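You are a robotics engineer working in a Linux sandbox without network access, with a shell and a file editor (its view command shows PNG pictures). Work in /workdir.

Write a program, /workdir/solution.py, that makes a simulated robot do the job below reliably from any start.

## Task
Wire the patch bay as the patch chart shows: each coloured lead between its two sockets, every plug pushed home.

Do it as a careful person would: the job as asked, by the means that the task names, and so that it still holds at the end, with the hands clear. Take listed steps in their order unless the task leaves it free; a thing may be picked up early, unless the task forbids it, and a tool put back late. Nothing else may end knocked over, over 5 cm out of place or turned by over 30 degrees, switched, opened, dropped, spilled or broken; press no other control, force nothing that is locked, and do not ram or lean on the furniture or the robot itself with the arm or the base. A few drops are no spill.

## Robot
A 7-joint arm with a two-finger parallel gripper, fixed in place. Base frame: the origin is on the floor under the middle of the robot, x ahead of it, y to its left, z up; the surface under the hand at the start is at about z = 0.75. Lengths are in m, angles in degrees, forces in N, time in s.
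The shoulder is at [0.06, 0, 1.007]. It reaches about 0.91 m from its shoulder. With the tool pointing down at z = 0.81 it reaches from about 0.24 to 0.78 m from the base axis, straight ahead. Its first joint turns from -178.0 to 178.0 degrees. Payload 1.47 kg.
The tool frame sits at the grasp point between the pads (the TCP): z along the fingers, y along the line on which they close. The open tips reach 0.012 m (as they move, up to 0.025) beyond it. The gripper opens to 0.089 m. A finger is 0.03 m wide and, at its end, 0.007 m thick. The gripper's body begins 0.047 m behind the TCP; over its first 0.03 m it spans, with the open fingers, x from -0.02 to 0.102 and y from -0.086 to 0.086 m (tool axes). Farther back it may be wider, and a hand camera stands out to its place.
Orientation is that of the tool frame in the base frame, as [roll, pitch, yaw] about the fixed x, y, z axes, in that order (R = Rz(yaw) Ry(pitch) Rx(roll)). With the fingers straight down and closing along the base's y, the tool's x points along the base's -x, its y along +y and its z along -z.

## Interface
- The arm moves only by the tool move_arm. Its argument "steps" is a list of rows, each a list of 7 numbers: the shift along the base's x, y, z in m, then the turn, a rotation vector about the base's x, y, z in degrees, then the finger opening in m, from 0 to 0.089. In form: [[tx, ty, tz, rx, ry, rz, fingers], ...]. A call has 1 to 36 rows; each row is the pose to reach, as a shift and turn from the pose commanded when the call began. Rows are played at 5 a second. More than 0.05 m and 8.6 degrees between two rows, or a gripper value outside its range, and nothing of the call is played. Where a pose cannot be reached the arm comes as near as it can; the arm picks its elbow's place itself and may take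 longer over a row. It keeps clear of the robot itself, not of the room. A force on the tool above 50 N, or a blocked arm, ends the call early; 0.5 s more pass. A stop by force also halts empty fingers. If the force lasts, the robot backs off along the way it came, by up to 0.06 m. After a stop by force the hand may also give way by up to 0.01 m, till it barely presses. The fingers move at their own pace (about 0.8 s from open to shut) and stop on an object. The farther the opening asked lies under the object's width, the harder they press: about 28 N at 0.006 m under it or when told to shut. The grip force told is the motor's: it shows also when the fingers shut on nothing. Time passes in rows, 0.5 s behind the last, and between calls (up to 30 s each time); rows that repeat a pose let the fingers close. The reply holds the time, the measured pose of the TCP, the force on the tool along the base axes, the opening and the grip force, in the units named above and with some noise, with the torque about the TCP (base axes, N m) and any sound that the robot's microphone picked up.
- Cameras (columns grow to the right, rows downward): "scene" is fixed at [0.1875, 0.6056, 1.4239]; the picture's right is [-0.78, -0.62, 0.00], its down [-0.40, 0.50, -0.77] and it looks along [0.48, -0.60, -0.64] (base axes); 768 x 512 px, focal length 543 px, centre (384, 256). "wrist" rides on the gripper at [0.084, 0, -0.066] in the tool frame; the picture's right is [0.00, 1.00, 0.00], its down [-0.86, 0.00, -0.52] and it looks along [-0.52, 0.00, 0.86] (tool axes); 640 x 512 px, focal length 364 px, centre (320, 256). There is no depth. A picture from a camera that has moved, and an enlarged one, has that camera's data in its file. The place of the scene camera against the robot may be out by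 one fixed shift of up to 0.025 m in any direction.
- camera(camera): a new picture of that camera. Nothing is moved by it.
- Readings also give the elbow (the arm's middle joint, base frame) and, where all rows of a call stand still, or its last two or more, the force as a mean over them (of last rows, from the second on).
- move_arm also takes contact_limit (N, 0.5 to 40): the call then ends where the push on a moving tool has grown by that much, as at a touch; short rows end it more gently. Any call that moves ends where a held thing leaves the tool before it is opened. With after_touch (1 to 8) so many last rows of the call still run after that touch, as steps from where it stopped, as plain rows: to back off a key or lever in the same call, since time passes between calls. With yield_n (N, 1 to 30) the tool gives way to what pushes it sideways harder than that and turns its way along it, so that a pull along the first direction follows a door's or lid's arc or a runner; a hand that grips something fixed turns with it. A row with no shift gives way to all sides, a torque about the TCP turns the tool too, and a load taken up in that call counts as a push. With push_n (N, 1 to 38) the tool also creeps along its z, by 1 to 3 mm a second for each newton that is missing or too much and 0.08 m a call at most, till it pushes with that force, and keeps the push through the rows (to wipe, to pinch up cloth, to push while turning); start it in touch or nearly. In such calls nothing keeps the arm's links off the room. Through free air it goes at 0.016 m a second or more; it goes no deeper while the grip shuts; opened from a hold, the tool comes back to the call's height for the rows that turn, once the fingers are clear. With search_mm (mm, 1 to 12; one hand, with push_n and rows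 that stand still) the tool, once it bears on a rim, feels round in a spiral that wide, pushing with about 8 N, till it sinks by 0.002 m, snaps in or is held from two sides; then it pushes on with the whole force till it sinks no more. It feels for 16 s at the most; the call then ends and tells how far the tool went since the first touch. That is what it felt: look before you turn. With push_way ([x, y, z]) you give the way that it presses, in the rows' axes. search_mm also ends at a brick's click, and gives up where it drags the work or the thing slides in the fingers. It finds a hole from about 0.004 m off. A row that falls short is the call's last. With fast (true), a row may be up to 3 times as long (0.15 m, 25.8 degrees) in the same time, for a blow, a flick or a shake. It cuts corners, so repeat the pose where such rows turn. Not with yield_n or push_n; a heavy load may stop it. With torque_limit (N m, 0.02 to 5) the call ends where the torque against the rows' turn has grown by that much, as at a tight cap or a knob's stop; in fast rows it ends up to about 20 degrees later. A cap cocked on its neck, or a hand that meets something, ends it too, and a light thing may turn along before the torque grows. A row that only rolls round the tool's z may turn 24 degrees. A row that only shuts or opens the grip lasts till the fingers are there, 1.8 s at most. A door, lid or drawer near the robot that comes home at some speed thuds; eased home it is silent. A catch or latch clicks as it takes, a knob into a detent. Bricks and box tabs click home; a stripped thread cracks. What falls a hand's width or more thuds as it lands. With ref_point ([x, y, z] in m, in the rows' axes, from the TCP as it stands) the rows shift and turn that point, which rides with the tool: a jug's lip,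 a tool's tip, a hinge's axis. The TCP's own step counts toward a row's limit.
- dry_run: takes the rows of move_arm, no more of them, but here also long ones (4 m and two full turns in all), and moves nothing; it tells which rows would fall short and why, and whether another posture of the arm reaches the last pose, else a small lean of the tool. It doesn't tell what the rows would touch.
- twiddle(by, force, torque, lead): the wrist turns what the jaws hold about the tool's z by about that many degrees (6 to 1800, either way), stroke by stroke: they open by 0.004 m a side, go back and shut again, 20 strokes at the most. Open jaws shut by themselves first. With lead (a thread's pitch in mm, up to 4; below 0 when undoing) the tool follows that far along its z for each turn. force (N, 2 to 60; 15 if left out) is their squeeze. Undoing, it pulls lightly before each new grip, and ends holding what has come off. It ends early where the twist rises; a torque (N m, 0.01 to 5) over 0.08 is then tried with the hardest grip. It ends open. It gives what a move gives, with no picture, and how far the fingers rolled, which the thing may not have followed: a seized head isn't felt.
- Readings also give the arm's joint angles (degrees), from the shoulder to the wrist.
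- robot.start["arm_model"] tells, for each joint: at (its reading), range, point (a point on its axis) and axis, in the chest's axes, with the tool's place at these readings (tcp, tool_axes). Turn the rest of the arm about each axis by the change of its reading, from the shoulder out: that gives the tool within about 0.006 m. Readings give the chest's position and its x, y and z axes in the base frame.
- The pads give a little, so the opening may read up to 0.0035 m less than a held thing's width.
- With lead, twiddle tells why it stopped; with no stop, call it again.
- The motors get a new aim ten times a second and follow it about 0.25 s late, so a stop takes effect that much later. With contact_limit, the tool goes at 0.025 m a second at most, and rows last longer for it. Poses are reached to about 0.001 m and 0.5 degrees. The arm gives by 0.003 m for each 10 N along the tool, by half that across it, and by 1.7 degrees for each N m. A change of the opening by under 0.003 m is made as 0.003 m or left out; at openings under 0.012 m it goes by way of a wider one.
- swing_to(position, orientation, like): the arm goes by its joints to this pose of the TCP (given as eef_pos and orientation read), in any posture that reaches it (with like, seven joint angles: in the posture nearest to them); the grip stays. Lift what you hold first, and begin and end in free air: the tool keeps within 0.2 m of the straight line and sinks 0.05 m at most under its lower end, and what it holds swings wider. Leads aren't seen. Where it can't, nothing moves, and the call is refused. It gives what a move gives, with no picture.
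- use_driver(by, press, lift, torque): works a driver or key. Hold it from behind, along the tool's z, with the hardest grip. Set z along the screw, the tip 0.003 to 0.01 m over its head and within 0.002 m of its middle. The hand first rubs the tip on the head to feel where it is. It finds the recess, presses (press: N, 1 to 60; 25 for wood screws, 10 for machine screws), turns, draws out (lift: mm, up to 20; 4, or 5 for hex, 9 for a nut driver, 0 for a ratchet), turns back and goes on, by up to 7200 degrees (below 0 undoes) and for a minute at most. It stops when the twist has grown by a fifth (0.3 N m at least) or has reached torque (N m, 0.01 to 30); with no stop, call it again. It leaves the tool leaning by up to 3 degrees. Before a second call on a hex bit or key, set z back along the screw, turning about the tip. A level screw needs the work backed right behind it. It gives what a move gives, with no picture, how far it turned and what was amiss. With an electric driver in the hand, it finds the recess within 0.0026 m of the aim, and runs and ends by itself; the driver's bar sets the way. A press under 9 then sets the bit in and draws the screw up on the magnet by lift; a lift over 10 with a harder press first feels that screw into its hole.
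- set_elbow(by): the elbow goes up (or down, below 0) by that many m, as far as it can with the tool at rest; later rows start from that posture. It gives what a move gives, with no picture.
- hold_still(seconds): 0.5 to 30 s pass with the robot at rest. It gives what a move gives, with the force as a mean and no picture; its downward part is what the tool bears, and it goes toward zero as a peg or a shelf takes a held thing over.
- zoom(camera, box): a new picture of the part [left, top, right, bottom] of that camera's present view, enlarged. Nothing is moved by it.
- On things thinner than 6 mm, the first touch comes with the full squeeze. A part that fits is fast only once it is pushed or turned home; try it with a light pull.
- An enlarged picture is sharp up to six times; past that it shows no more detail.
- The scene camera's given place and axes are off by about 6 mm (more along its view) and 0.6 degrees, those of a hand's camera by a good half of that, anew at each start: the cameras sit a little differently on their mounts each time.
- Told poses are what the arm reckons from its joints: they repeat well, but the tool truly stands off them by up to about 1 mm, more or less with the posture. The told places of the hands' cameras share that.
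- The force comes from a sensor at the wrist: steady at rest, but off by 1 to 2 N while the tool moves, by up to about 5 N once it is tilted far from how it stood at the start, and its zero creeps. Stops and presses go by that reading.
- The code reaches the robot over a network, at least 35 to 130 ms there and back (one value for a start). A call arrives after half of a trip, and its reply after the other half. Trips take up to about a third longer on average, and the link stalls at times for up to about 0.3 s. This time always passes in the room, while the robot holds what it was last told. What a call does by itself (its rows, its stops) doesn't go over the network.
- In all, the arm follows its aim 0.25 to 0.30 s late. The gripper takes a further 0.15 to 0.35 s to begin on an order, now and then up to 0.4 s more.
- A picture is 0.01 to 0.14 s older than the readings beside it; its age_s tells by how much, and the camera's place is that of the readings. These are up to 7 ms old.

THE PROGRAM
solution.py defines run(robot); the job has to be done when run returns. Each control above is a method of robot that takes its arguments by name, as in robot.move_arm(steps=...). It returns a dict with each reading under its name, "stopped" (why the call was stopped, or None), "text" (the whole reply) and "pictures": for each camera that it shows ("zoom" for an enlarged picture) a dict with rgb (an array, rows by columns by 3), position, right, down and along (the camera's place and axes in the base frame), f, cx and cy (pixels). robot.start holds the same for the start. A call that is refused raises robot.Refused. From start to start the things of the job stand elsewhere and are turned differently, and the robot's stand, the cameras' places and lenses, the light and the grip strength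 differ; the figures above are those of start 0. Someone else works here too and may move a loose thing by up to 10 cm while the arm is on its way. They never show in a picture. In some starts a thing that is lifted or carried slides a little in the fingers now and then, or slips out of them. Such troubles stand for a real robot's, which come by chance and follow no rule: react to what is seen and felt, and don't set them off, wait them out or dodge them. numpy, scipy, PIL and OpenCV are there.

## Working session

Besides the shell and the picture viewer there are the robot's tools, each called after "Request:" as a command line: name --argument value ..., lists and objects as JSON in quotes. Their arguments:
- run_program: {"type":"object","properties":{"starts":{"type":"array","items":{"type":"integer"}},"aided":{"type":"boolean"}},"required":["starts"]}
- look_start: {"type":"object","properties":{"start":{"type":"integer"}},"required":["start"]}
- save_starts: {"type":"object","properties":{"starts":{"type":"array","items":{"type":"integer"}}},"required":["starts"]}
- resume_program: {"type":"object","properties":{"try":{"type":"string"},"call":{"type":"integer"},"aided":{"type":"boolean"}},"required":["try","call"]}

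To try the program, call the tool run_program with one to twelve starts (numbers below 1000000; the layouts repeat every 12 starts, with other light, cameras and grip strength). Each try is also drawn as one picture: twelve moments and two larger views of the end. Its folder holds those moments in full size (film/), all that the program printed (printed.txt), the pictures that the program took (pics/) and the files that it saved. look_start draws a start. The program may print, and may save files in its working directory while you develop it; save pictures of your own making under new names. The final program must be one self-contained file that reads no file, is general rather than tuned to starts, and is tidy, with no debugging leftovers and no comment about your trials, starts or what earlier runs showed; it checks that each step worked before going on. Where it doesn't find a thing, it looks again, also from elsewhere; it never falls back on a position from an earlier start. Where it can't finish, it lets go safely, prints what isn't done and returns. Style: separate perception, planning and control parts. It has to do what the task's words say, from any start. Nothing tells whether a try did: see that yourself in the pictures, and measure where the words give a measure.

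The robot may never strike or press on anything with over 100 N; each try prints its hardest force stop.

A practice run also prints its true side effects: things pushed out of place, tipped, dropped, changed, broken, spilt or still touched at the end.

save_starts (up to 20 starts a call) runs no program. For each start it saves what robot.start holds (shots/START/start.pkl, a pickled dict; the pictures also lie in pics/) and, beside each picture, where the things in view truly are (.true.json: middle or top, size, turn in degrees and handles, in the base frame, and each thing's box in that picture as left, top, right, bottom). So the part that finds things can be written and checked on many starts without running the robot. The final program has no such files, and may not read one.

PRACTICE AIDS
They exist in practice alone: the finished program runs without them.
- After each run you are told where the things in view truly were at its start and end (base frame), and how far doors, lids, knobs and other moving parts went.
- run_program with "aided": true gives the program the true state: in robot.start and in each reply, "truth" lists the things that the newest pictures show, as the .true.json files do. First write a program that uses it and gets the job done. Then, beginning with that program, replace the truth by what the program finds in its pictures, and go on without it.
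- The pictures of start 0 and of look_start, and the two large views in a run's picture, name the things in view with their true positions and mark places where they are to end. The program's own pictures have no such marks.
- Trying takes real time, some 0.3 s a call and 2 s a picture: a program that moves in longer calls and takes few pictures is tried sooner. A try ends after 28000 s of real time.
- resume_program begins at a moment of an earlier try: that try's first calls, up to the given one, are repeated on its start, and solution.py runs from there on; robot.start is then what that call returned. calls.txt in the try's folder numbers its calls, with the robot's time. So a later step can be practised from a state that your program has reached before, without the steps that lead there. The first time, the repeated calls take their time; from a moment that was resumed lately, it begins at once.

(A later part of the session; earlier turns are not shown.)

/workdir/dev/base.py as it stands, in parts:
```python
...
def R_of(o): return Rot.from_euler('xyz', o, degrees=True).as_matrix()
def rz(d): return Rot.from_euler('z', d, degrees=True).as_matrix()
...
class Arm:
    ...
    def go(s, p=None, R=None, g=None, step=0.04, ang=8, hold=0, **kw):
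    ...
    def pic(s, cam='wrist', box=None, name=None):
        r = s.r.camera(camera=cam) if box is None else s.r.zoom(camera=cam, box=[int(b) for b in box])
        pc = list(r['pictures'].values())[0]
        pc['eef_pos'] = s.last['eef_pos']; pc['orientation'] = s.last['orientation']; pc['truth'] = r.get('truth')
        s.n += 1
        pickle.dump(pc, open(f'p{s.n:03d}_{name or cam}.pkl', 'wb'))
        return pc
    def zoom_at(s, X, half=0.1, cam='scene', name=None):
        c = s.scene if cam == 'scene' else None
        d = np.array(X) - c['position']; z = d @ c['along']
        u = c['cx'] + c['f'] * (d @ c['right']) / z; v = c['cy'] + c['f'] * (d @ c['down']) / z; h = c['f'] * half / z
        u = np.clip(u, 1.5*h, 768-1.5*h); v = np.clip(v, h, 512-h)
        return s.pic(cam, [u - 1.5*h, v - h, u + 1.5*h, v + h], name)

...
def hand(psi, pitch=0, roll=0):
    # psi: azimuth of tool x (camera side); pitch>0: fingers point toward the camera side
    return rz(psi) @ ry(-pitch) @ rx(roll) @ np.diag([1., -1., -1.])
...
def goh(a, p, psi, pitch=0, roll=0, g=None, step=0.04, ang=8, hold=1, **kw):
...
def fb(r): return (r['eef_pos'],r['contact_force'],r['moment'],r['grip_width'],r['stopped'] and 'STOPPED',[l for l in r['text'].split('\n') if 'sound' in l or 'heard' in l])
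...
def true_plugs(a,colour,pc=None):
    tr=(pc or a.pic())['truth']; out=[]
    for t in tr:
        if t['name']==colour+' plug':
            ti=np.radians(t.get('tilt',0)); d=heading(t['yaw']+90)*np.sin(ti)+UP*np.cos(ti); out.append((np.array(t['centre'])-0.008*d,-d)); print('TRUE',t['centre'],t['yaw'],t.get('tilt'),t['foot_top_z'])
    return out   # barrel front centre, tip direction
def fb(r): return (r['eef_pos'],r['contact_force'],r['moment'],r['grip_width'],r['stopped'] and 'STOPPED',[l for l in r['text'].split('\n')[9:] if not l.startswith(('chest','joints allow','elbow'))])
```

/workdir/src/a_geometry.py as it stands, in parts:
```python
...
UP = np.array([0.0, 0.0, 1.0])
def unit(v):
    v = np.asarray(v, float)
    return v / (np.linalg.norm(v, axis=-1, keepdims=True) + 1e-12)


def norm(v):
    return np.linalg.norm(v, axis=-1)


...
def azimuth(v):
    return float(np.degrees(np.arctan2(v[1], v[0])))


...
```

```bash
cd /workdir; cat dev/base.py; cat dev/b.sh; cat dev/m.py; cat dev/e6.py; cat dev/e7.py; cat dev/e9.py
```

```text
import numpy as np, cv2, pickle, time, os
from scipy.spatial.transform import Rotation as Rot

def R_of(o): return Rot.from_euler('xyz', o, degrees=True).as_matrix()
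def rz(d): return Rot.from_euler('z', d, degrees=True).as_matrix()
def ry(d): return Rot.from_euler('y', d, degrees=True).as_matrix()
def rx(d): return Rot.from_euler('x', d, degrees=True).as_matrix()
DOWN = np.diag([-1., 1., -1.])

class Arm:
    def __init__(s, robot):
        s.r = robot; s.last = robot.start
        s.p = np.array(s.last['eef_pos']); s.R = R_of(s.last['orientation']); s.g = min(0.089, s.last['grip_width'])
        if s.last['grasp_force'] > 5: s.g = 0.0
        s.n = 0
    def go(s, p=None, R=None, g=None, step=0.04, ang=8, hold=0, **kw):
        p = s.p if p is None else np.array(p, float); R = s.R if R is None else R; g = s.g if g is None else g
        rv = Rot.from_matrix(R @ s.R.T).as_rotvec(degrees=True); d = p - s.p
        n = max(1, int(np.ceil(max(np.linalg.norm(d) / step, np.linalg.norm(rv) / ang))))
        if n + hold > 36:
            s.go(s.p + d / 2, Rot.from_rotvec(rv / 2, degrees=True).as_matrix() @ s.R, g, step, ang, 0, **kw)
            return s.go(p, R, g, step, ang, hold, **kw)
        rows = [[*(d * k / n), *(rv * k / n), g] for k in range(1, n + 1)]
        rows += [rows[-1]] * hold
        s.last = s.r.move_arm(steps=[[float(v) for v in r] for r in rows], **kw)
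        s.p, s.R, s.g = p, R, g
        if s.last['stopped'] or kw.get('push_n') or 'out of reach' in s.last['text']:
            print('STOP', s.last['text'].replace(chr(10),'; '))
            s.p = np.array(s.last['eef_pos']); s.R = R_of(s.last['orientation'])
        return s.last
    def pic(s, cam='wrist', box=None, name=None):
        r = s.r.camera(camera=cam) if box is None else s.r.zoom(camera=cam, box=[int(b) for b in box])
        pc = list(r['pictures'].values())[0]
        pc['eef_pos'] = s.last['eef_pos']; pc['orientation'] = s.last['orientation']; pc['truth'] = r.get('truth')
        s.n += 1
        pickle.dump(pc, open(f'p{s.n:03d}_{name or cam}.pkl', 'wb'))
        return pc
    def zoom_at(s, X, half=0.1, cam='scene', name=None):
        c = s.scene if cam == 'scene' else None
        d = np.array(X) - c['position']; z = d @ c['along']
        u = c['cx'] + c['f'] * (d @ c['right']) / z; v = c['cy'] + c['f'] * (d @ c['down']) / z; h = c['f'] * half / z
        u = np.clip(u, 1.5*h, 768-1.5*h); v = np.clip(v, h, 512-h)
        return s.pic(cam, [u - 1.5*h, v - h, u + 1.5*h, v + h], name)

def brief(r): return {k:r[k] for k in r if k in ('time_s','eef_pos','contact_force','moment','grip_width','grasp_force','stopped','joint angles') or 'sound' in k}
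def hand(psi, pitch=0, roll=0):
    # psi: azimuth of tool x (camera side); pitch>0: fingers point toward the camera side
    return rz(psi) @ ry(-pitch) @ rx(roll) @ np.diag([1., -1., -1.])
CAM = np.array([0.084, 0, -0.066]); CAMZ = np.array([-0.5178, 0, 0.8555])
def view(X, d, R): return np.array(X) - R @ (CAMZ * d + CAM)
def swing(a, p, R, like=None):
    kw = {} if like is None else {'like': [float(v) for v in like]}
    a.last = a.r.swing_to(position=[float(v) for v in p], orientation=[float(v) for v in Rot.from_matrix(R).as_euler('xyz', degrees=True)], **kw)
    a.p, a.R = np.array(p, float), R
    return a.last

def unpack(R, near):
    psi, a, b = Rot.from_matrix(R @ np.diag([1., -1., -1.])).as_euler('ZYX', degrees=True)
    return near + (psi - near + 180) % 360 - 180, -a, b
def goh(a, p, psi, pitch=0, roll=0, g=None, step=0.04, ang=8, hold=1, **kw):
    q = a.last['joint angles']; near = np.degrees(np.arctan2(a.p[1], a.p[0])) - q[6] - q[4] * np.cos(np.radians(q[5]))
    e0 = np.array(unpack(a.R, getattr(a,'psi',near))); e1 = np.array([psi, pitch, roll], float); p = np.array(p, float); g = a.g if g is None else g
    n = max(1, int(np.ceil(max(np.linalg.norm(p - a.p) / step, np.linalg.norm(e1 - e0) / ang * 1.03))))
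    poses = [(a.p + (p - a.p) * k / n, hand(*(e0 + (e1 - e0) * k / n))) for k in range(1, n + 1)]
    poses += poses[-1:] * hold
    while poses:
        ch, poses = poses[:36], poses[36:]
        rows = [[float(v) for v in [*(pp - a.p), *Rot.from_matrix(RR @ a.R.T).as_rotvec(degrees=True), g]] for pp, RR in ch]
        a.last = a.r.move_arm(steps=rows, **kw); a.p, a.R = ch[-1]; a.g = g
        if a.last['stopped'] or 'out of reach' in a.last['text']:
            print('STOP', a.last['text'].replace(chr(10),'; ')); a.p = np.array(a.last['eef_pos']); a.R = R_of(a.last['orientation']); break
    a.psi=psi
    return a.last
def calib(a):
    b = locate_bay(Picture(a.scene), 0.805); B = b.origin; ps = []
    up = a.last['joint angles'][6] < 0
    for d, e in [(0.25, (130, 0)), (0.28, (60, 35)), (0.28, (-60, 10)), (0.28, (0, 45))] if up else [(0.25, (-130, 0)), (0.28, (-60, 35)), (0.28, (60, 10)), (0.28, (0, 45))]:
        goh(a, view(B, d, hand(*e)), *e, hold=2); ps.append(Picture(a.pic(name='cal')))
    m, b, e, n = calibrate(ps, locate_bay(ps[-1], 0.805))
    print('CAL', m.round(4).tolist(), b.origin.round(4).tolist(), Rot.from_matrix(b.axes).as_rotvec(degrees=True).round(2).tolist(), e.std(), n)
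    a.mount = m
    return b
def baynow(a, b, tag=''):
    e=(0,40); goh(a, view(b.origin, 0.33, hand(*e)), *e, hold=2); p=Picture(a.pic(), a.mount)
    b=locate_bay(p,0.805); i,px=sight_sockets(p,b,0.006)
    b=b.moved(least_squares(lambda x:(p.project(b.moved(x).sockets[i])-px).ravel(),np.zeros(6)).x)
    print('BAY',tag,b.origin.round(4).tolist(), Rot.from_matrix(b.axes).as_rotvec(degrees=True).round(2).tolist()); return b
def fb(r): return (r['eef_pos'],r['contact_force'],r['moment'],r['grip_width'],r['stopped'] and 'STOPPED',[l for l in r['text'].split('\n') if 'sound' in l or 'heard' in l])
CORNER=np.array([-0.015,0,0.025])
def true_plugs(a,colour,pc=None):
    tr=(pc or a.pic())['truth']; out=[]
    for t in tr:
        if t['name']==colour+' plug':
            ti=np.radians(t.get('tilt',0)); d=heading(t['yaw']+90)*np.sin(ti)+UP*np.cos(ti); out.append((np.array(t['centre'])-0.008*d,-d)); print('TRUE',t['centre'],t['yaw'],t.get('tilt'),t['foot_top_z'])
    return out   # barrel front centre, tip direction
def fb(r): return (r['eef_pos'],r['contact_force'],r['moment'],r['grip_width'],r['stopped'] and 'STOPPED',[l for l in r['text'].split('\n')[9:] if not l.startswith(('chest','joints allow','elbow'))])
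#!/bin/bash
cd /workdir; cat src/a_geometry.py src/b_bay.py dev/base.py dev/$1.py > solution.py
#!/usr/bin/env python3
# montage: m.py out cols width files...
import sys,cv2,numpy as np,os
out,cols,w=sys.argv[1],int(sys.argv[2]),int(sys.argv[3]); fs=sys.argv[4:]
ims=[]
for f in fs:
    im=cv2.imread(f); im=cv2.resize(im,(w,int(im.shape[0]*w/im.shape[1])),interpolation=cv2.INTER_AREA if w<im.shape[1] else cv2.INTER_CUBIC)
    cv2.putText(im,os.path.basename(f)[:-4],(3,14),0,0.5,(0,255,255),1); ims.append(im)
rows=[]
for i in range(0,len(ims),cols):
    r=ims[i:i+cols]; h=max(x.shape[0] for x in r)
    r=[np.pad(x,((0,h-x.shape[0]),(0,0),(0,0))) for x in r]+[np.zeros((h,w,3),np.uint8)]*(cols-len(r))
    rows.append(np.hstack(r))
cv2.imwrite(out,np.vstack(rows))
def run(robot):
    a = Arm(robot); a.scene = robot.start['pictures']['scene']
    b=calib(a)
    tr = robot.start['truth']
    pl=[t for t in tr if t['name'] in('red plug','blue plug')]
    t=min(pl,key=lambda t:t['centre'][0]+0.5*abs(t['centre'][1]))
    psi=t['yaw']+90; d=rz(psi)[:,0]; c=np.array(t['centre'])+0.015*d
    L=(-0.074-b.to_local(c)[0])/(d@b.axes[:,0]); E=c+L*d; print('L',L)
    R=hand(psi,30); corner=np.array([-0.015,0,0.025]); p=c-0.006*UP-R@corner-0.003*d; held=R.T@(c-p)
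    goh(a,p+[0,0,0.06],psi,30,g=0.03); a.go(p,step=0.01); print(fb(a.go(g=0,hold=2)))
    for al in (15,30,45,60,72):
        R=hand(psi,30-al); X=E+(L-0.002)*(-d*np.cos(np.radians(al))+UP*np.sin(np.radians(al)))
        print(al,fb(a.go(X-R@held,R,step=0.01)))
    a.zoom_at(E+0.05*UP,0.13)
    u=unit(-d*0.2+UP)
    for k in range(16):
        r=a.go(a.p+0.02*u,step=0.005); print(k,fb(r))
        if k%4==3: a.zoom_at(E+0.05*UP,0.13)
        if r['stopped']: break
    goh(a,[0.36,a.p[1],0.83],psi,30); goh(a,[0.36,a.p[1],0.781],psi,30)
    a.go(g=0.03,hold=2); a.go(a.p+[0.05,0,0.15]); baynow(a,b)
def run(robot):
    a = Arm(robot); a.scene = robot.start['pictures']['scene']
    b=calib(a)
    F,t=min(true_plugs(a,'white',robot.start),key=lambda p:p[0][1])
    psi=azimuth(-t); c=F-0.017*t; c[2]=0.776
    goh(a,c+[0,0,0.06],psi,g=0.03); a.go(c,step=0.01); a.go(g=0,hold=2); a.go(c+[0,0,0.03])
    S=b.sockets[5]; by=azimuth(b.axes[:,0])
    st=b.to_base([-0.17,SOCKETS[5][1],0]); st[2]=0.80
    goh(a,[0.40,0.15,0.80],20,step=0.02); goh(a,st+[0,-0.1,0],90+by,step=0.02); a.zoom_at(st,0.2)
    goh(a,st+[0,-0.1,-0.023],90+by); a.go(g=0.03,hold=2); a.go(a.p+[0,0,0.1])
    F,t=min(true_plugs(a,'white'),key=lambda p:norm(p[0]-a.p))
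    psi=azimuth(t); R=hand(psi,45); p=F-0.026*t-0.006*UP-R@CORNER; held=R.T@(F-p)
    goh(a,p+[0,0,0.08],psi,45); a.go(p-0.02*R[:,2]); print(fb(a.go(p,step=0.005))); print(fb(a.go(g=0,hold=2))); a.pic()
    a.go(p+[0,0,0.1],step=0.02); a.zoom_at(st,0.2)
    R=hand(by-90,-45); P=lambda X:X-R@held
    print(brief(goh(a,P(st+[0,0,0.1]),by-90,-45,step=0.02))); a.zoom_at(st,0.2)
    print(brief(goh(a,P(S+[0,0,0.06]),by-90,-45,step=0.02))); a.zoom_at(st,0.2)
    a.go(P(S+[0,0,0.035]),step=0.01,hold=2); a.pic(); a.pic(box=[220,150,420,310])
    for k in range(1,22): print(35-2*k,fb(a.go(P(S+[0,0,0.035-0.002*k]),hold=1)))
    a.pic()
    a.go(P(S)); a.go(g=0.026,hold=2); a.go(a.p-0.06*R[:,2],step=0.02); a.pic(); a.go(a.p+[0,-0.1,0.1]); a.pic(); true_plugs(a,'white',a.zoom_at(st+[0.1,0,0],0.15))
def run(robot):
    a = Arm(robot); 
    S=np.array([0.589,-0.068,0.805])
    for f in (6,8,10,12,14,16,18,20,22,24,26,28,30):
        ref=[float(v) for v in S-np.array(a.last['eef_pos'])]
        try:
            r=a.last=robot.move_arm(steps=[[0,0,0,0,0,0,0]]*8,push_n=f,push_way=[0,0,-1],yield_n=1,ref_point=ref)
        except robot.Refused as e:
            print(e); r=a.last=robot.move_arm(steps=[[0,0,0,0,0,0,0]]*8,push_n=f,push_way=[0,0,-1],yield_n=1)
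        print(f,r['orientation'],fb(r))
    r=robot.move_arm(steps=[[0,0,0,0,0,0,0]]*8,push_n=1,push_way=[0,0,-1],yield_n=1); print(r['orientation'],fb(r))
    r=a.go(g=0.026,hold=2); print(r['orientation'],fb(r))
```

View /workdir/start0/pics/000_scene.png

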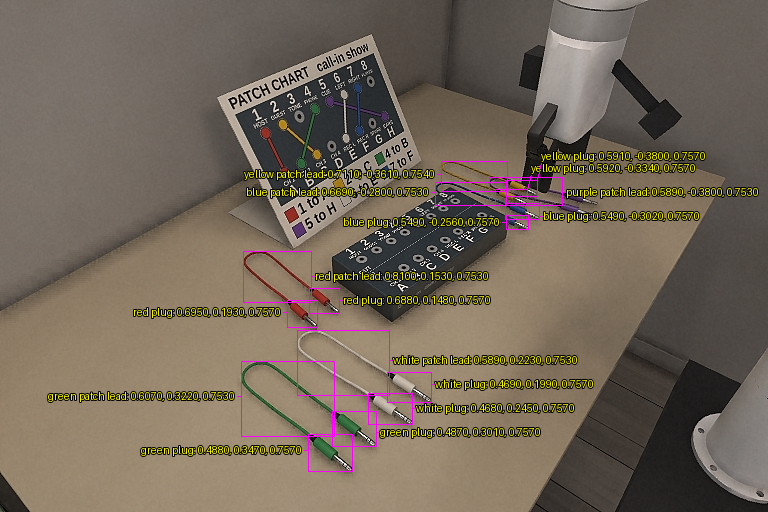

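```bash
cd /workdir; ls shots/0 shots/0/pics runs/011_start0 runs/008_start0 runs/009_start0; python3 dev/m.py tmp/all.png 3 660 $(for i in 0 1 2 3 4 5 6 7 8 9 10 11; do ls shots/$i/pics/*scene.png; done)
```

```text
runs/008_start0:
calls.txt
film
film.png
p001_cal.pkl
p002_cal.pkl
p003_cal.pkl
p004_cal.pkl
p005_scene.pkl
p006_wrist.pkl
p007_wrist.pkl
p008_scene.pkl
p009_scene.pkl
p010_scene.pkl
p011_wrist.pkl
p012_wrist.pkl
p013_wrist.pkl
p014_wrist.pkl
p015_wrist.pkl
p016_scene.pkl
pics
printed.txt
solution.py

runs/009_start0:
calls.txt
film
film.png
p001_wrist.pkl
p002_wrist.pkl
p003_wrist.pkl
p004_wrist.pkl
p005_wrist.pkl
p006_scene.pkl
pics
printed.txt
solution.py

runs/011_start0:
calls.txt
film
film.png
p001_scene.pkl
p002_wrist.pkl
p003_wrist.pkl
p004_wrist.pkl
p005_scene.pkl
p006_wrist.pkl
p007_wrist.pkl
p008_wrist.pkl
p009_wrist.pkl
p010_scene.pkl
pics
printed.txt
solution.py

shots/0:
pics
start.pkl

shots/0/pics:
000_scene.json
000_scene.png
000_scene.true.json
000_wrist.json
000_wrist.png
000_wrist.true.json
```

View /workdir/tmp/all.png

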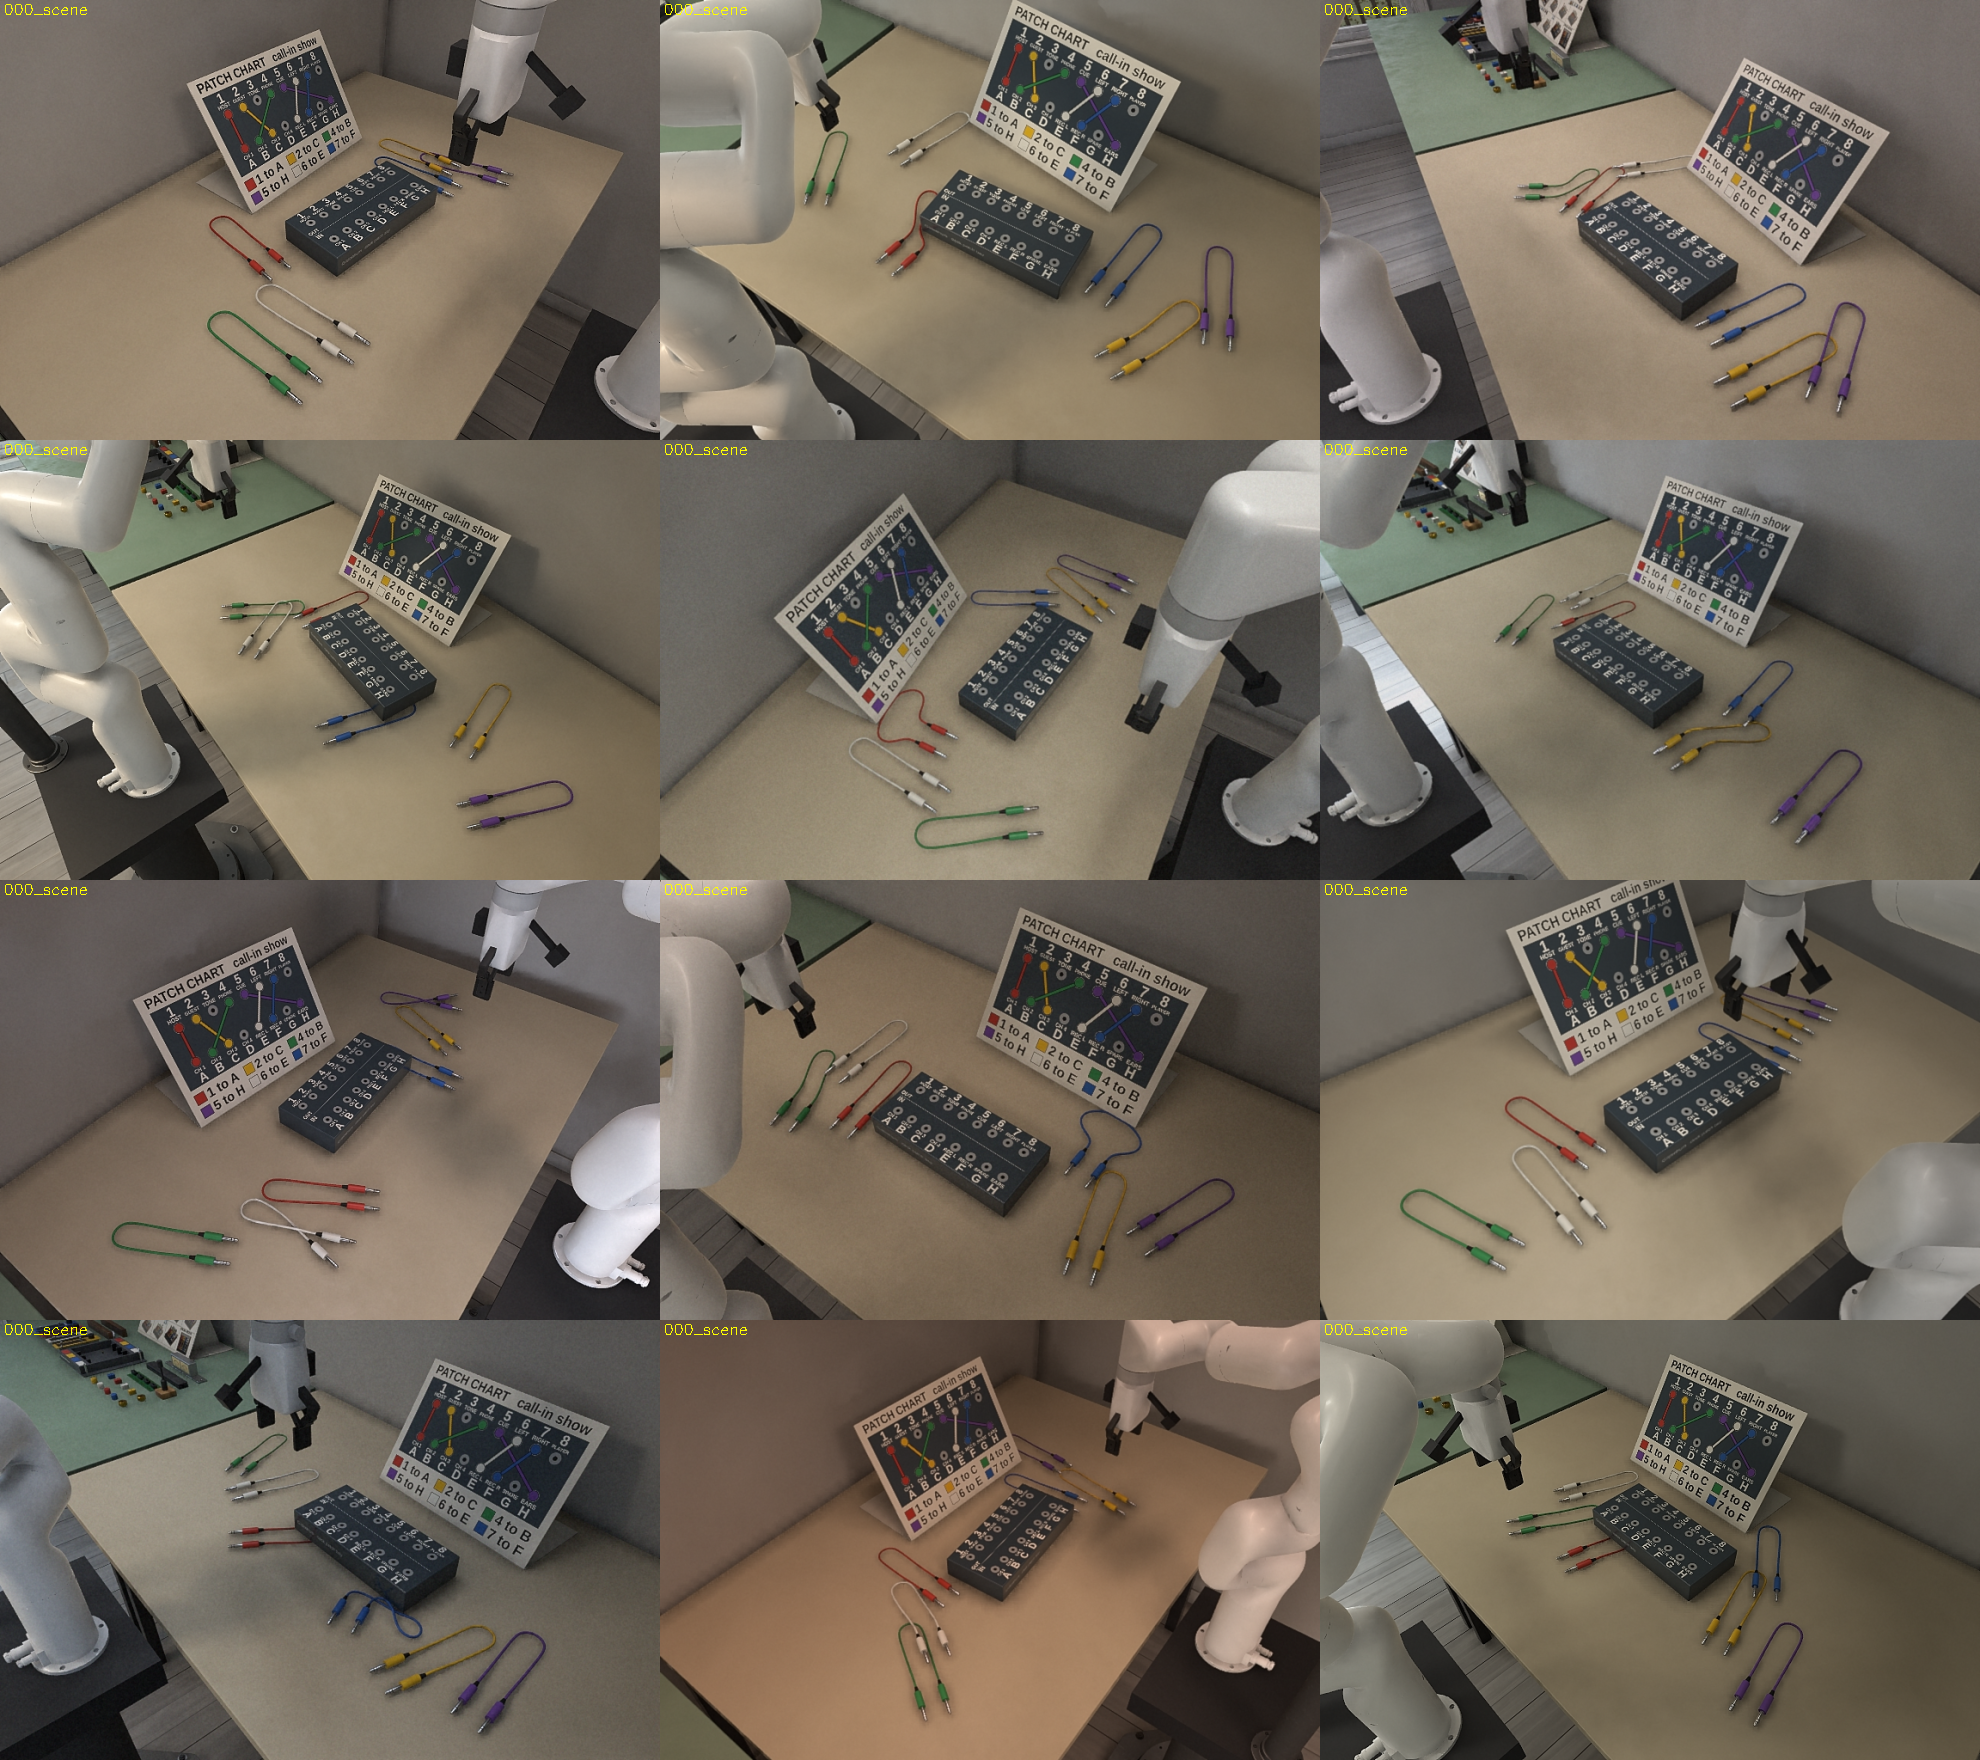

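```bash
cd /workdir; ls runs/008_start0/pics runs/011_start0/pics | grep png; python3 dev/m.py tmp/a.png 4 480 $(ls runs/008_start0/pics/*.png | tail -12) $(ls runs/011_start0/pics/*.png | tail -10)
```

```text
000_scene.png
000_wrist.png
002_wrist.png
005_wrist.png
007_wrist.png
010_wrist.png
019_zoom.png
024_wrist.png
030_wrist.png
033_zoom.png
035_zoom.png
038_zoom.png
040_wrist.png
041_zoom.png
067_wrist.png
072_wrist.png
074_wrist.png
075_zoom.png
082_zoom.png
083_scene.png
084_zoom.png
088_wrist.png
090_wrist.png
094_wrist.png
098_zoom.png
100_wrist.png
101_zoom.png
116_wrist.png
119_wrist.png
120_zoom.png
```

View /workdir/tmp/a.png

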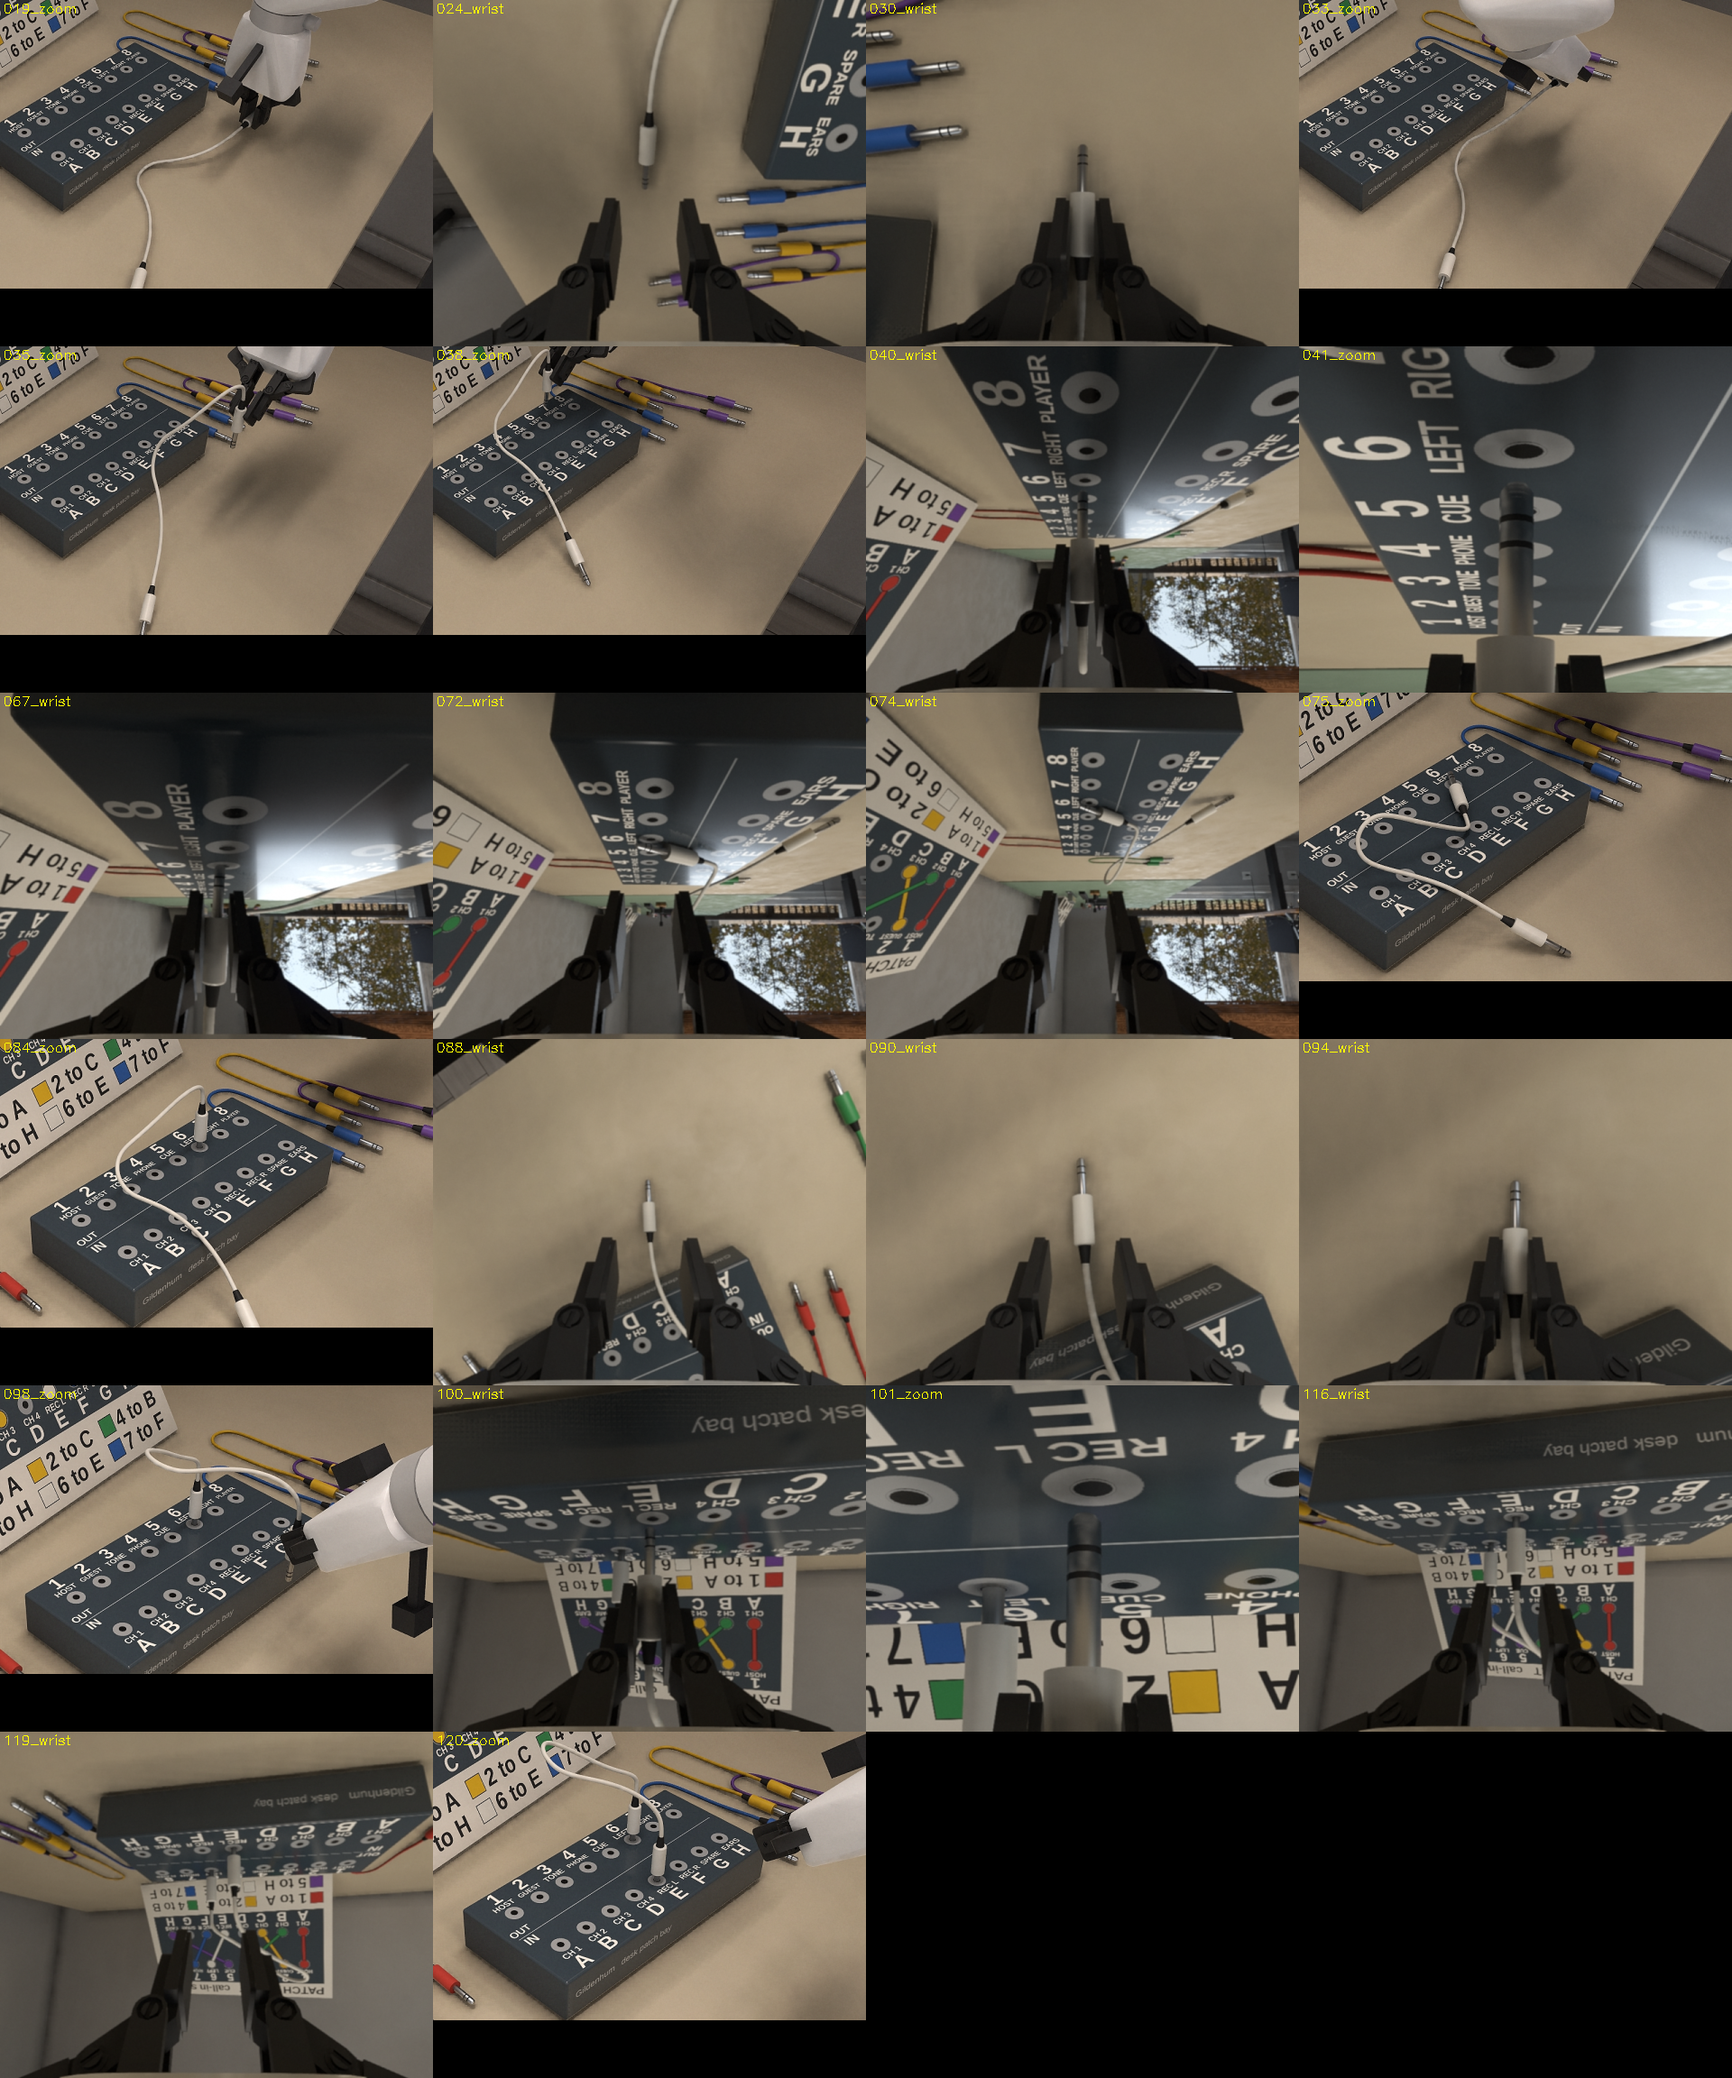

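```bash
cd /workdir; tail -22 runs/011_start0/calls.txt | cut -c1-170; head -5 runs/012_start0/printed.txt | cut -c1-250; grep -n resume -r runs/012_start0/*.txt | head -3; for s in 005_start3 005_start11; do echo $s; cut -c1-130 runs/$s/printed.txt | head -14; done; python3 -c "
import pickle
s=pickle.load(open('shots/0/start.pkl','rb')); print(s['arm_model']); print(s.keys())
for i in range(20):
    s=pickle.load(open(f'shots/{i}/start.pkl','rb')); print(i,s['eef_pos'],s['orientation'],s['joint angles'],s['chest position'], round(s['pictures']['wrist']['f']))
"
```

```text
75 101.0 s camera
76 103.4 s move_arm
77 107.1 s move_arm
78 107.2 s zoom
79 110.1 s move_arm
80 110.2 s camera
81 110.3 s zoom
82 111.2 s move_arm
83 114.8 s move_arm
84 117.0 s move_arm
85 119.3 s move_arm
86 121.5 s move_arm
87 123.8 s move_arm
88 126.0 s move_arm
89 128.2 s move_arm
90 130.5 s move_arm
91 132.3 s move_arm
92 133.6 s move_arm
93 133.7 s camera
94 135.1 s move_arm
95 135.2 s camera
96 135.4 s zoom
6 [179.0, 46.8, 164.4] ([0.5693, -0.0628, 0.8476], [0.5, 0.9, 6.1], [-0.07, 0.04, -0.03], 0.0136, None, [])
8 [179.1, 46.5, 164.5] ([0.5696, -0.0627, 0.8477], [-0.4, 1.2, 7.9], [-0.06, -0.02, -0.03], 0.0136, None, [])
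10 [179.3, 46.0, 164.7] ([0.57, -0.0626, 0.8479], [0.3, 0.9, 10.2], [-0.07, -0.08, -0.02], 0.0136, None, [])
12 [179.5, 45.0, 164.4] ([0.5705, -0.0625, 0.8481], [-0.1, 1.5, 11.9], [-0.07, -0.19, -0.04], 0.0136, None, [])
14 [179.4, 43.9, 164.3] ([0.5708, -0.0625, 0.8482], [1.3, 1.0, 12.6], [-0.07, -0.23, -0.01], 0.0136, None, [])
005_start3
CAL [0.0014, 0.0001, -0.0004, -0.0019, 0.0021, 0.0021] [0.6054, -0.0593, 0.8059] [-0.3, -0.1, -4.96] 0.1246305191708409 [16, 13, 1
[[-0.136 -0.106 -0.049]
 [-0.145 -0.151 -0.049]
 [ 0.005 -0.173 -0.055]
 [ 0.012 -0.14  -0.055]]
005_start11
CAL [-0.0037, 0.0007, 0.0022, -0.0069, 0.002, -0.0048] [0.6533, 0.0083, 0.8061] [0.29, 0.05, -1.77] 0.17524792020470265 [16, 14, 1
[[-0.134  0.114 -0.05 ]
 [-0.144  0.069 -0.05 ]
 [ 0.005  0.043 -0.054]
 [ 0.012  0.075 -0.054]]
{'at': [76.29, -46.84, -43.2, 120.79, -30.25, 96.11, -140.07], 'range': [[-175.0, 175.0], [-116.0, 118.0], [-175.0, 175.0], [-3.0, 181.0], [-175.0, 175.0], [-95.0, 178.0], [-175.0, 175.0]], 'point': [[0.06, 0.0, 0.0], [0.06, 0.0, 0.0], [0.0093, -0.2076, 0.2004], [0.0505, -0.1907, 0.2283], [0.3308, -0.0061, 0.3315], [0.3308, -0.0061, 0.3315], [0.3891, 0.0426, 0.2345]], 'axis': [[0.0, 0.0, 1.0], [-0.9715, 0.2371, 0.0], [-0.1729, -0.7087, 0.684], [-0.5971, 0.6277, 0.4994], [0.7614, 0.6395, 0.1066], [-0.643, 0.7659, -0.0018], [0.0012, -0.0013, -1.0]], 'slides': [False, False, False, False, False, False, False], 'tcp': [0.3893, 0.0424, 0.0847], 'tool_axes': [[-1.0, -0.0014, -0.0012], [-0.0014, 1.0, -0.0013], [0.0012, -0.0013, -1.0]]}
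dict_keys(['stopped', 'text', 'time_s', 'eef_pos', 'orientation', 'contact_force', 'moment', 'grip_width', 'grasp_force', 'joint angles', 'elbow', 'chest position', 'chest axes', 'pictures', 'arm_model'])
0 [0.3893, 0.0424, 1.0917] [-179.9, 0.1, -179.9] [76.3, -46.8, -43.2, 120.8, -30.3, 96.1, -140.1] [0.0002, 0.0, 1.007] 364
1 [0.4455, 0.2948, 1.0245] [-180.0, 0.0, 180.0] [34.3, 1.3, 3.2, 105.9, -0.1, 72.8, -142.5] [0.0001, -0.0002, 1.0069] 364
2 [0.3988, 0.2622, 1.1095] [-180.0, 0.0, -180.0] [38.2, -9.1, -0.4, 103.4, -0.1, 85.8, -142.3] [0.0001, -0.0, 1.007] 364
3 [0.446, 0.29, 1.0871] [-180.0, 0.0, -180.0] [33.8, 1.0, 3.2, 96.1, -0.1, 82.9, -143.1] [0.0001, 0.0, 1.007] 364
4 [0.3344, 0.1334, 1.1191] [179.9, 0.0, -180.0] [61.8, -36.6, -23.3, 120.9, -13.6, 93.2, -138.2] [0.0001, -0.0001, 1.0071] 364
5 [0.4575, 0.1855, 1.0839] [180.0, 0.0, -180.0] [97.6, -19.3, -61.4, 105.7, -17.0, 84.1, -140.5] [-0.0, 0.0001, 1.007] 364
6 [0.4175, -0.1995, 1.0801] [180.0, 0.0, -180.0] [-43.7, -13.8, 12.7, 112.5, 3.0, 81.0, 148.1] [0.0001, 0.0, 1.0071] 364
7 [0.4394, 0.3036, 1.0425] [-180.0, 0.0, 180.0] [36.4, 1.2, 2.3, 103.1, -0.1, 75.7, -141.3] [-0.0001, -0.0001, 1.0071] 364
8 [0.456, -0.0796, 1.046] [-180.0, 0.0, -180.0] [-40.1, -16.3, 25.1, 119.1, 7.0, 75.9, 162.3] [0.0001, -0.0001, 1.007] 364
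9 [0.4611, -0.0979, 1.0522] [-180.0, 0.0, 180.0] [-40.1, -14.2, 23.3, 116.4, 5.7, 76.7, 161.2] [-0.0001, 0.0001, 1.007] 364
10 [0.4341, -0.16, 1.009] [-180.0, 0.0, 180.0] [-43.0, -14.1, 18.0, 124.0, 4.6, 69.5, 152.8] [-0.0001, -0.0001, 1.0069] 364
11 [0.389, 0.17, 1.0234] [-179.9, -0.1, -180.0] [65.6, -25.2, -32.1, 128.0, -13.6, 74.3, -140.2] [-0.0001, -0.0, 1.007] 364
12 [0.4017, -0.2272, 1.1121] [179.9, 0.0, 179.8] [-41.1, -12.7, 6.4, 106.4, 1.5, 86.2, 145.2] [0.0001, 0.0, 1.0069] 364
13 [0.4462, 0.1564, 1.0389] [-180.0, 0.0, 179.9] [92.4, -26.9, -58.1, 116.9, -23.0, 79.0, -138.0] [-0.0001, 0.0002, 1.0069] 364
14 [0.2773, 0.2333, 1.0189] [179.9, 0.1, 179.7] [46.0, -31.5, 0.9, 137.4, 0.5, 74.0, -133.1] [-0.0002, 0.0001, 1.007] 364
15 [0.4034, -0.1311, 1.0375] [180.0, 0.0, 179.9] [-98.4, -48.4, 54.1, 123.9, 37.3, 89.7, 123.9] [-0.0001, 0.0001, 1.0071] 364
16 [0.4452, 0.261, 1.0122] [180.0, 0.0, 180.0] [34.2, -2.3, -0.1, 112.0, 0.0, 70.3, -145.9] [-0.0001, 0.0, 1.007] 364
17 [0.3732, -0.3233, 1.0717] [179.8, -0.1, -180.0] [-44.7, -5.5, -1.2, 105.8, 0.0, 79.9, 134.1] [-0.0, -0.0, 1.0071] 364
18 [0.4164, -0.2017, 1.0579] [-180.0, 0.0, 180.0] [-39.0, -13.7, 8.4, 116.2, 2.0, 77.4, 148.7] [0.0, -0.0, 1.007] 364
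19 [0.4747, 0.2447, 1.1151] [180.0, 0.1, -179.9] [23.3, 1.4, 7.4, 91.0, -0.3, 87.5, -149.3] [0.0001, -0.0001, 1.007] 364
```

```bash
cd /workdir; cat > dev/e10.py <<'E'
def run(robot):
    a = Arm(robot); a.scene=a.pic('scene'); a.psi=165
    S=np.array([0.589,-0.068,0.805])
    r=a.last=robot.move_arm(steps=[[0,0,0,0,0,0,0]]*8,push_n=1,push_way=[0,0,-1],yield_n=1); print(r['orientation'],fb(r))
    a.p=np.array(r['eef_pos']); a.R=R_of(r['orientation'])
    a.go(g=0.024,hold=2)
    F,t=min(true_plugs(a,'white'),key=lambda p:norm(p[0]-a.p)); print(F,t)
    goh(a,F+[0,0,0.012+0.025],165,0,step=0.005); print(fb(a.go(g=0,hold=2))); a.pic(); a.zoom_at(S+0.08*UP,0.13)
    for f in (6,8,10,12,14,16,18,20,22,24,26):
        ref=[float(v) for v in S-np.array(a.last['eef_pos'])]
        r=a.last=robot.move_arm(steps=[[0,0,0,0,0,0,0]]*8,push_n=f,push_way=[0,0,-1],yield_n=1)
        print(f,r['orientation'],fb(r))
    r=a.last=robot.move_arm(steps=[[0,0,0,0,0,0,0]]*8,push_n=1,push_way=[0,0,-1],yield_n=1); print(r['orientation'],fb(r))
    a.p=np.array(r['eef_pos']); a.R=R_of(r['orientation'])
    a.go(g=0.024,hold=2); a.go(a.p+0.17*UP); true_plugs(a,'white')
    X=np.array([0.42,0.1,1.1]); v=unit(np.array(a.scene['position'])-X); R=hand(azimuth(v),np.degrees(np.arcsin(v[2])))
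    goh(a,X+0.08*R[:,2],azimuth(v),np.degrees(np.arcsin(v[2])),g=0.03,hold=3); a.zoom_at(X,0.17,name='geo'); a.pic(name='geo')
    a.go(g=0.014,hold=3); a.zoom_at(X+0.05*R[:,2],0.08,name='geo'); a.pic(name='geo')
    a.go(R=R@rz(90),hold=3); a.zoom_at(X,0.17,name='geo')
    a.go(R=R@rz(179),hold=3,g=0.089); a.zoom_at(X,0.17,name='geo'); a.pic(name='geo')
E
dev/b.sh e10
```

```text
(no output)
```

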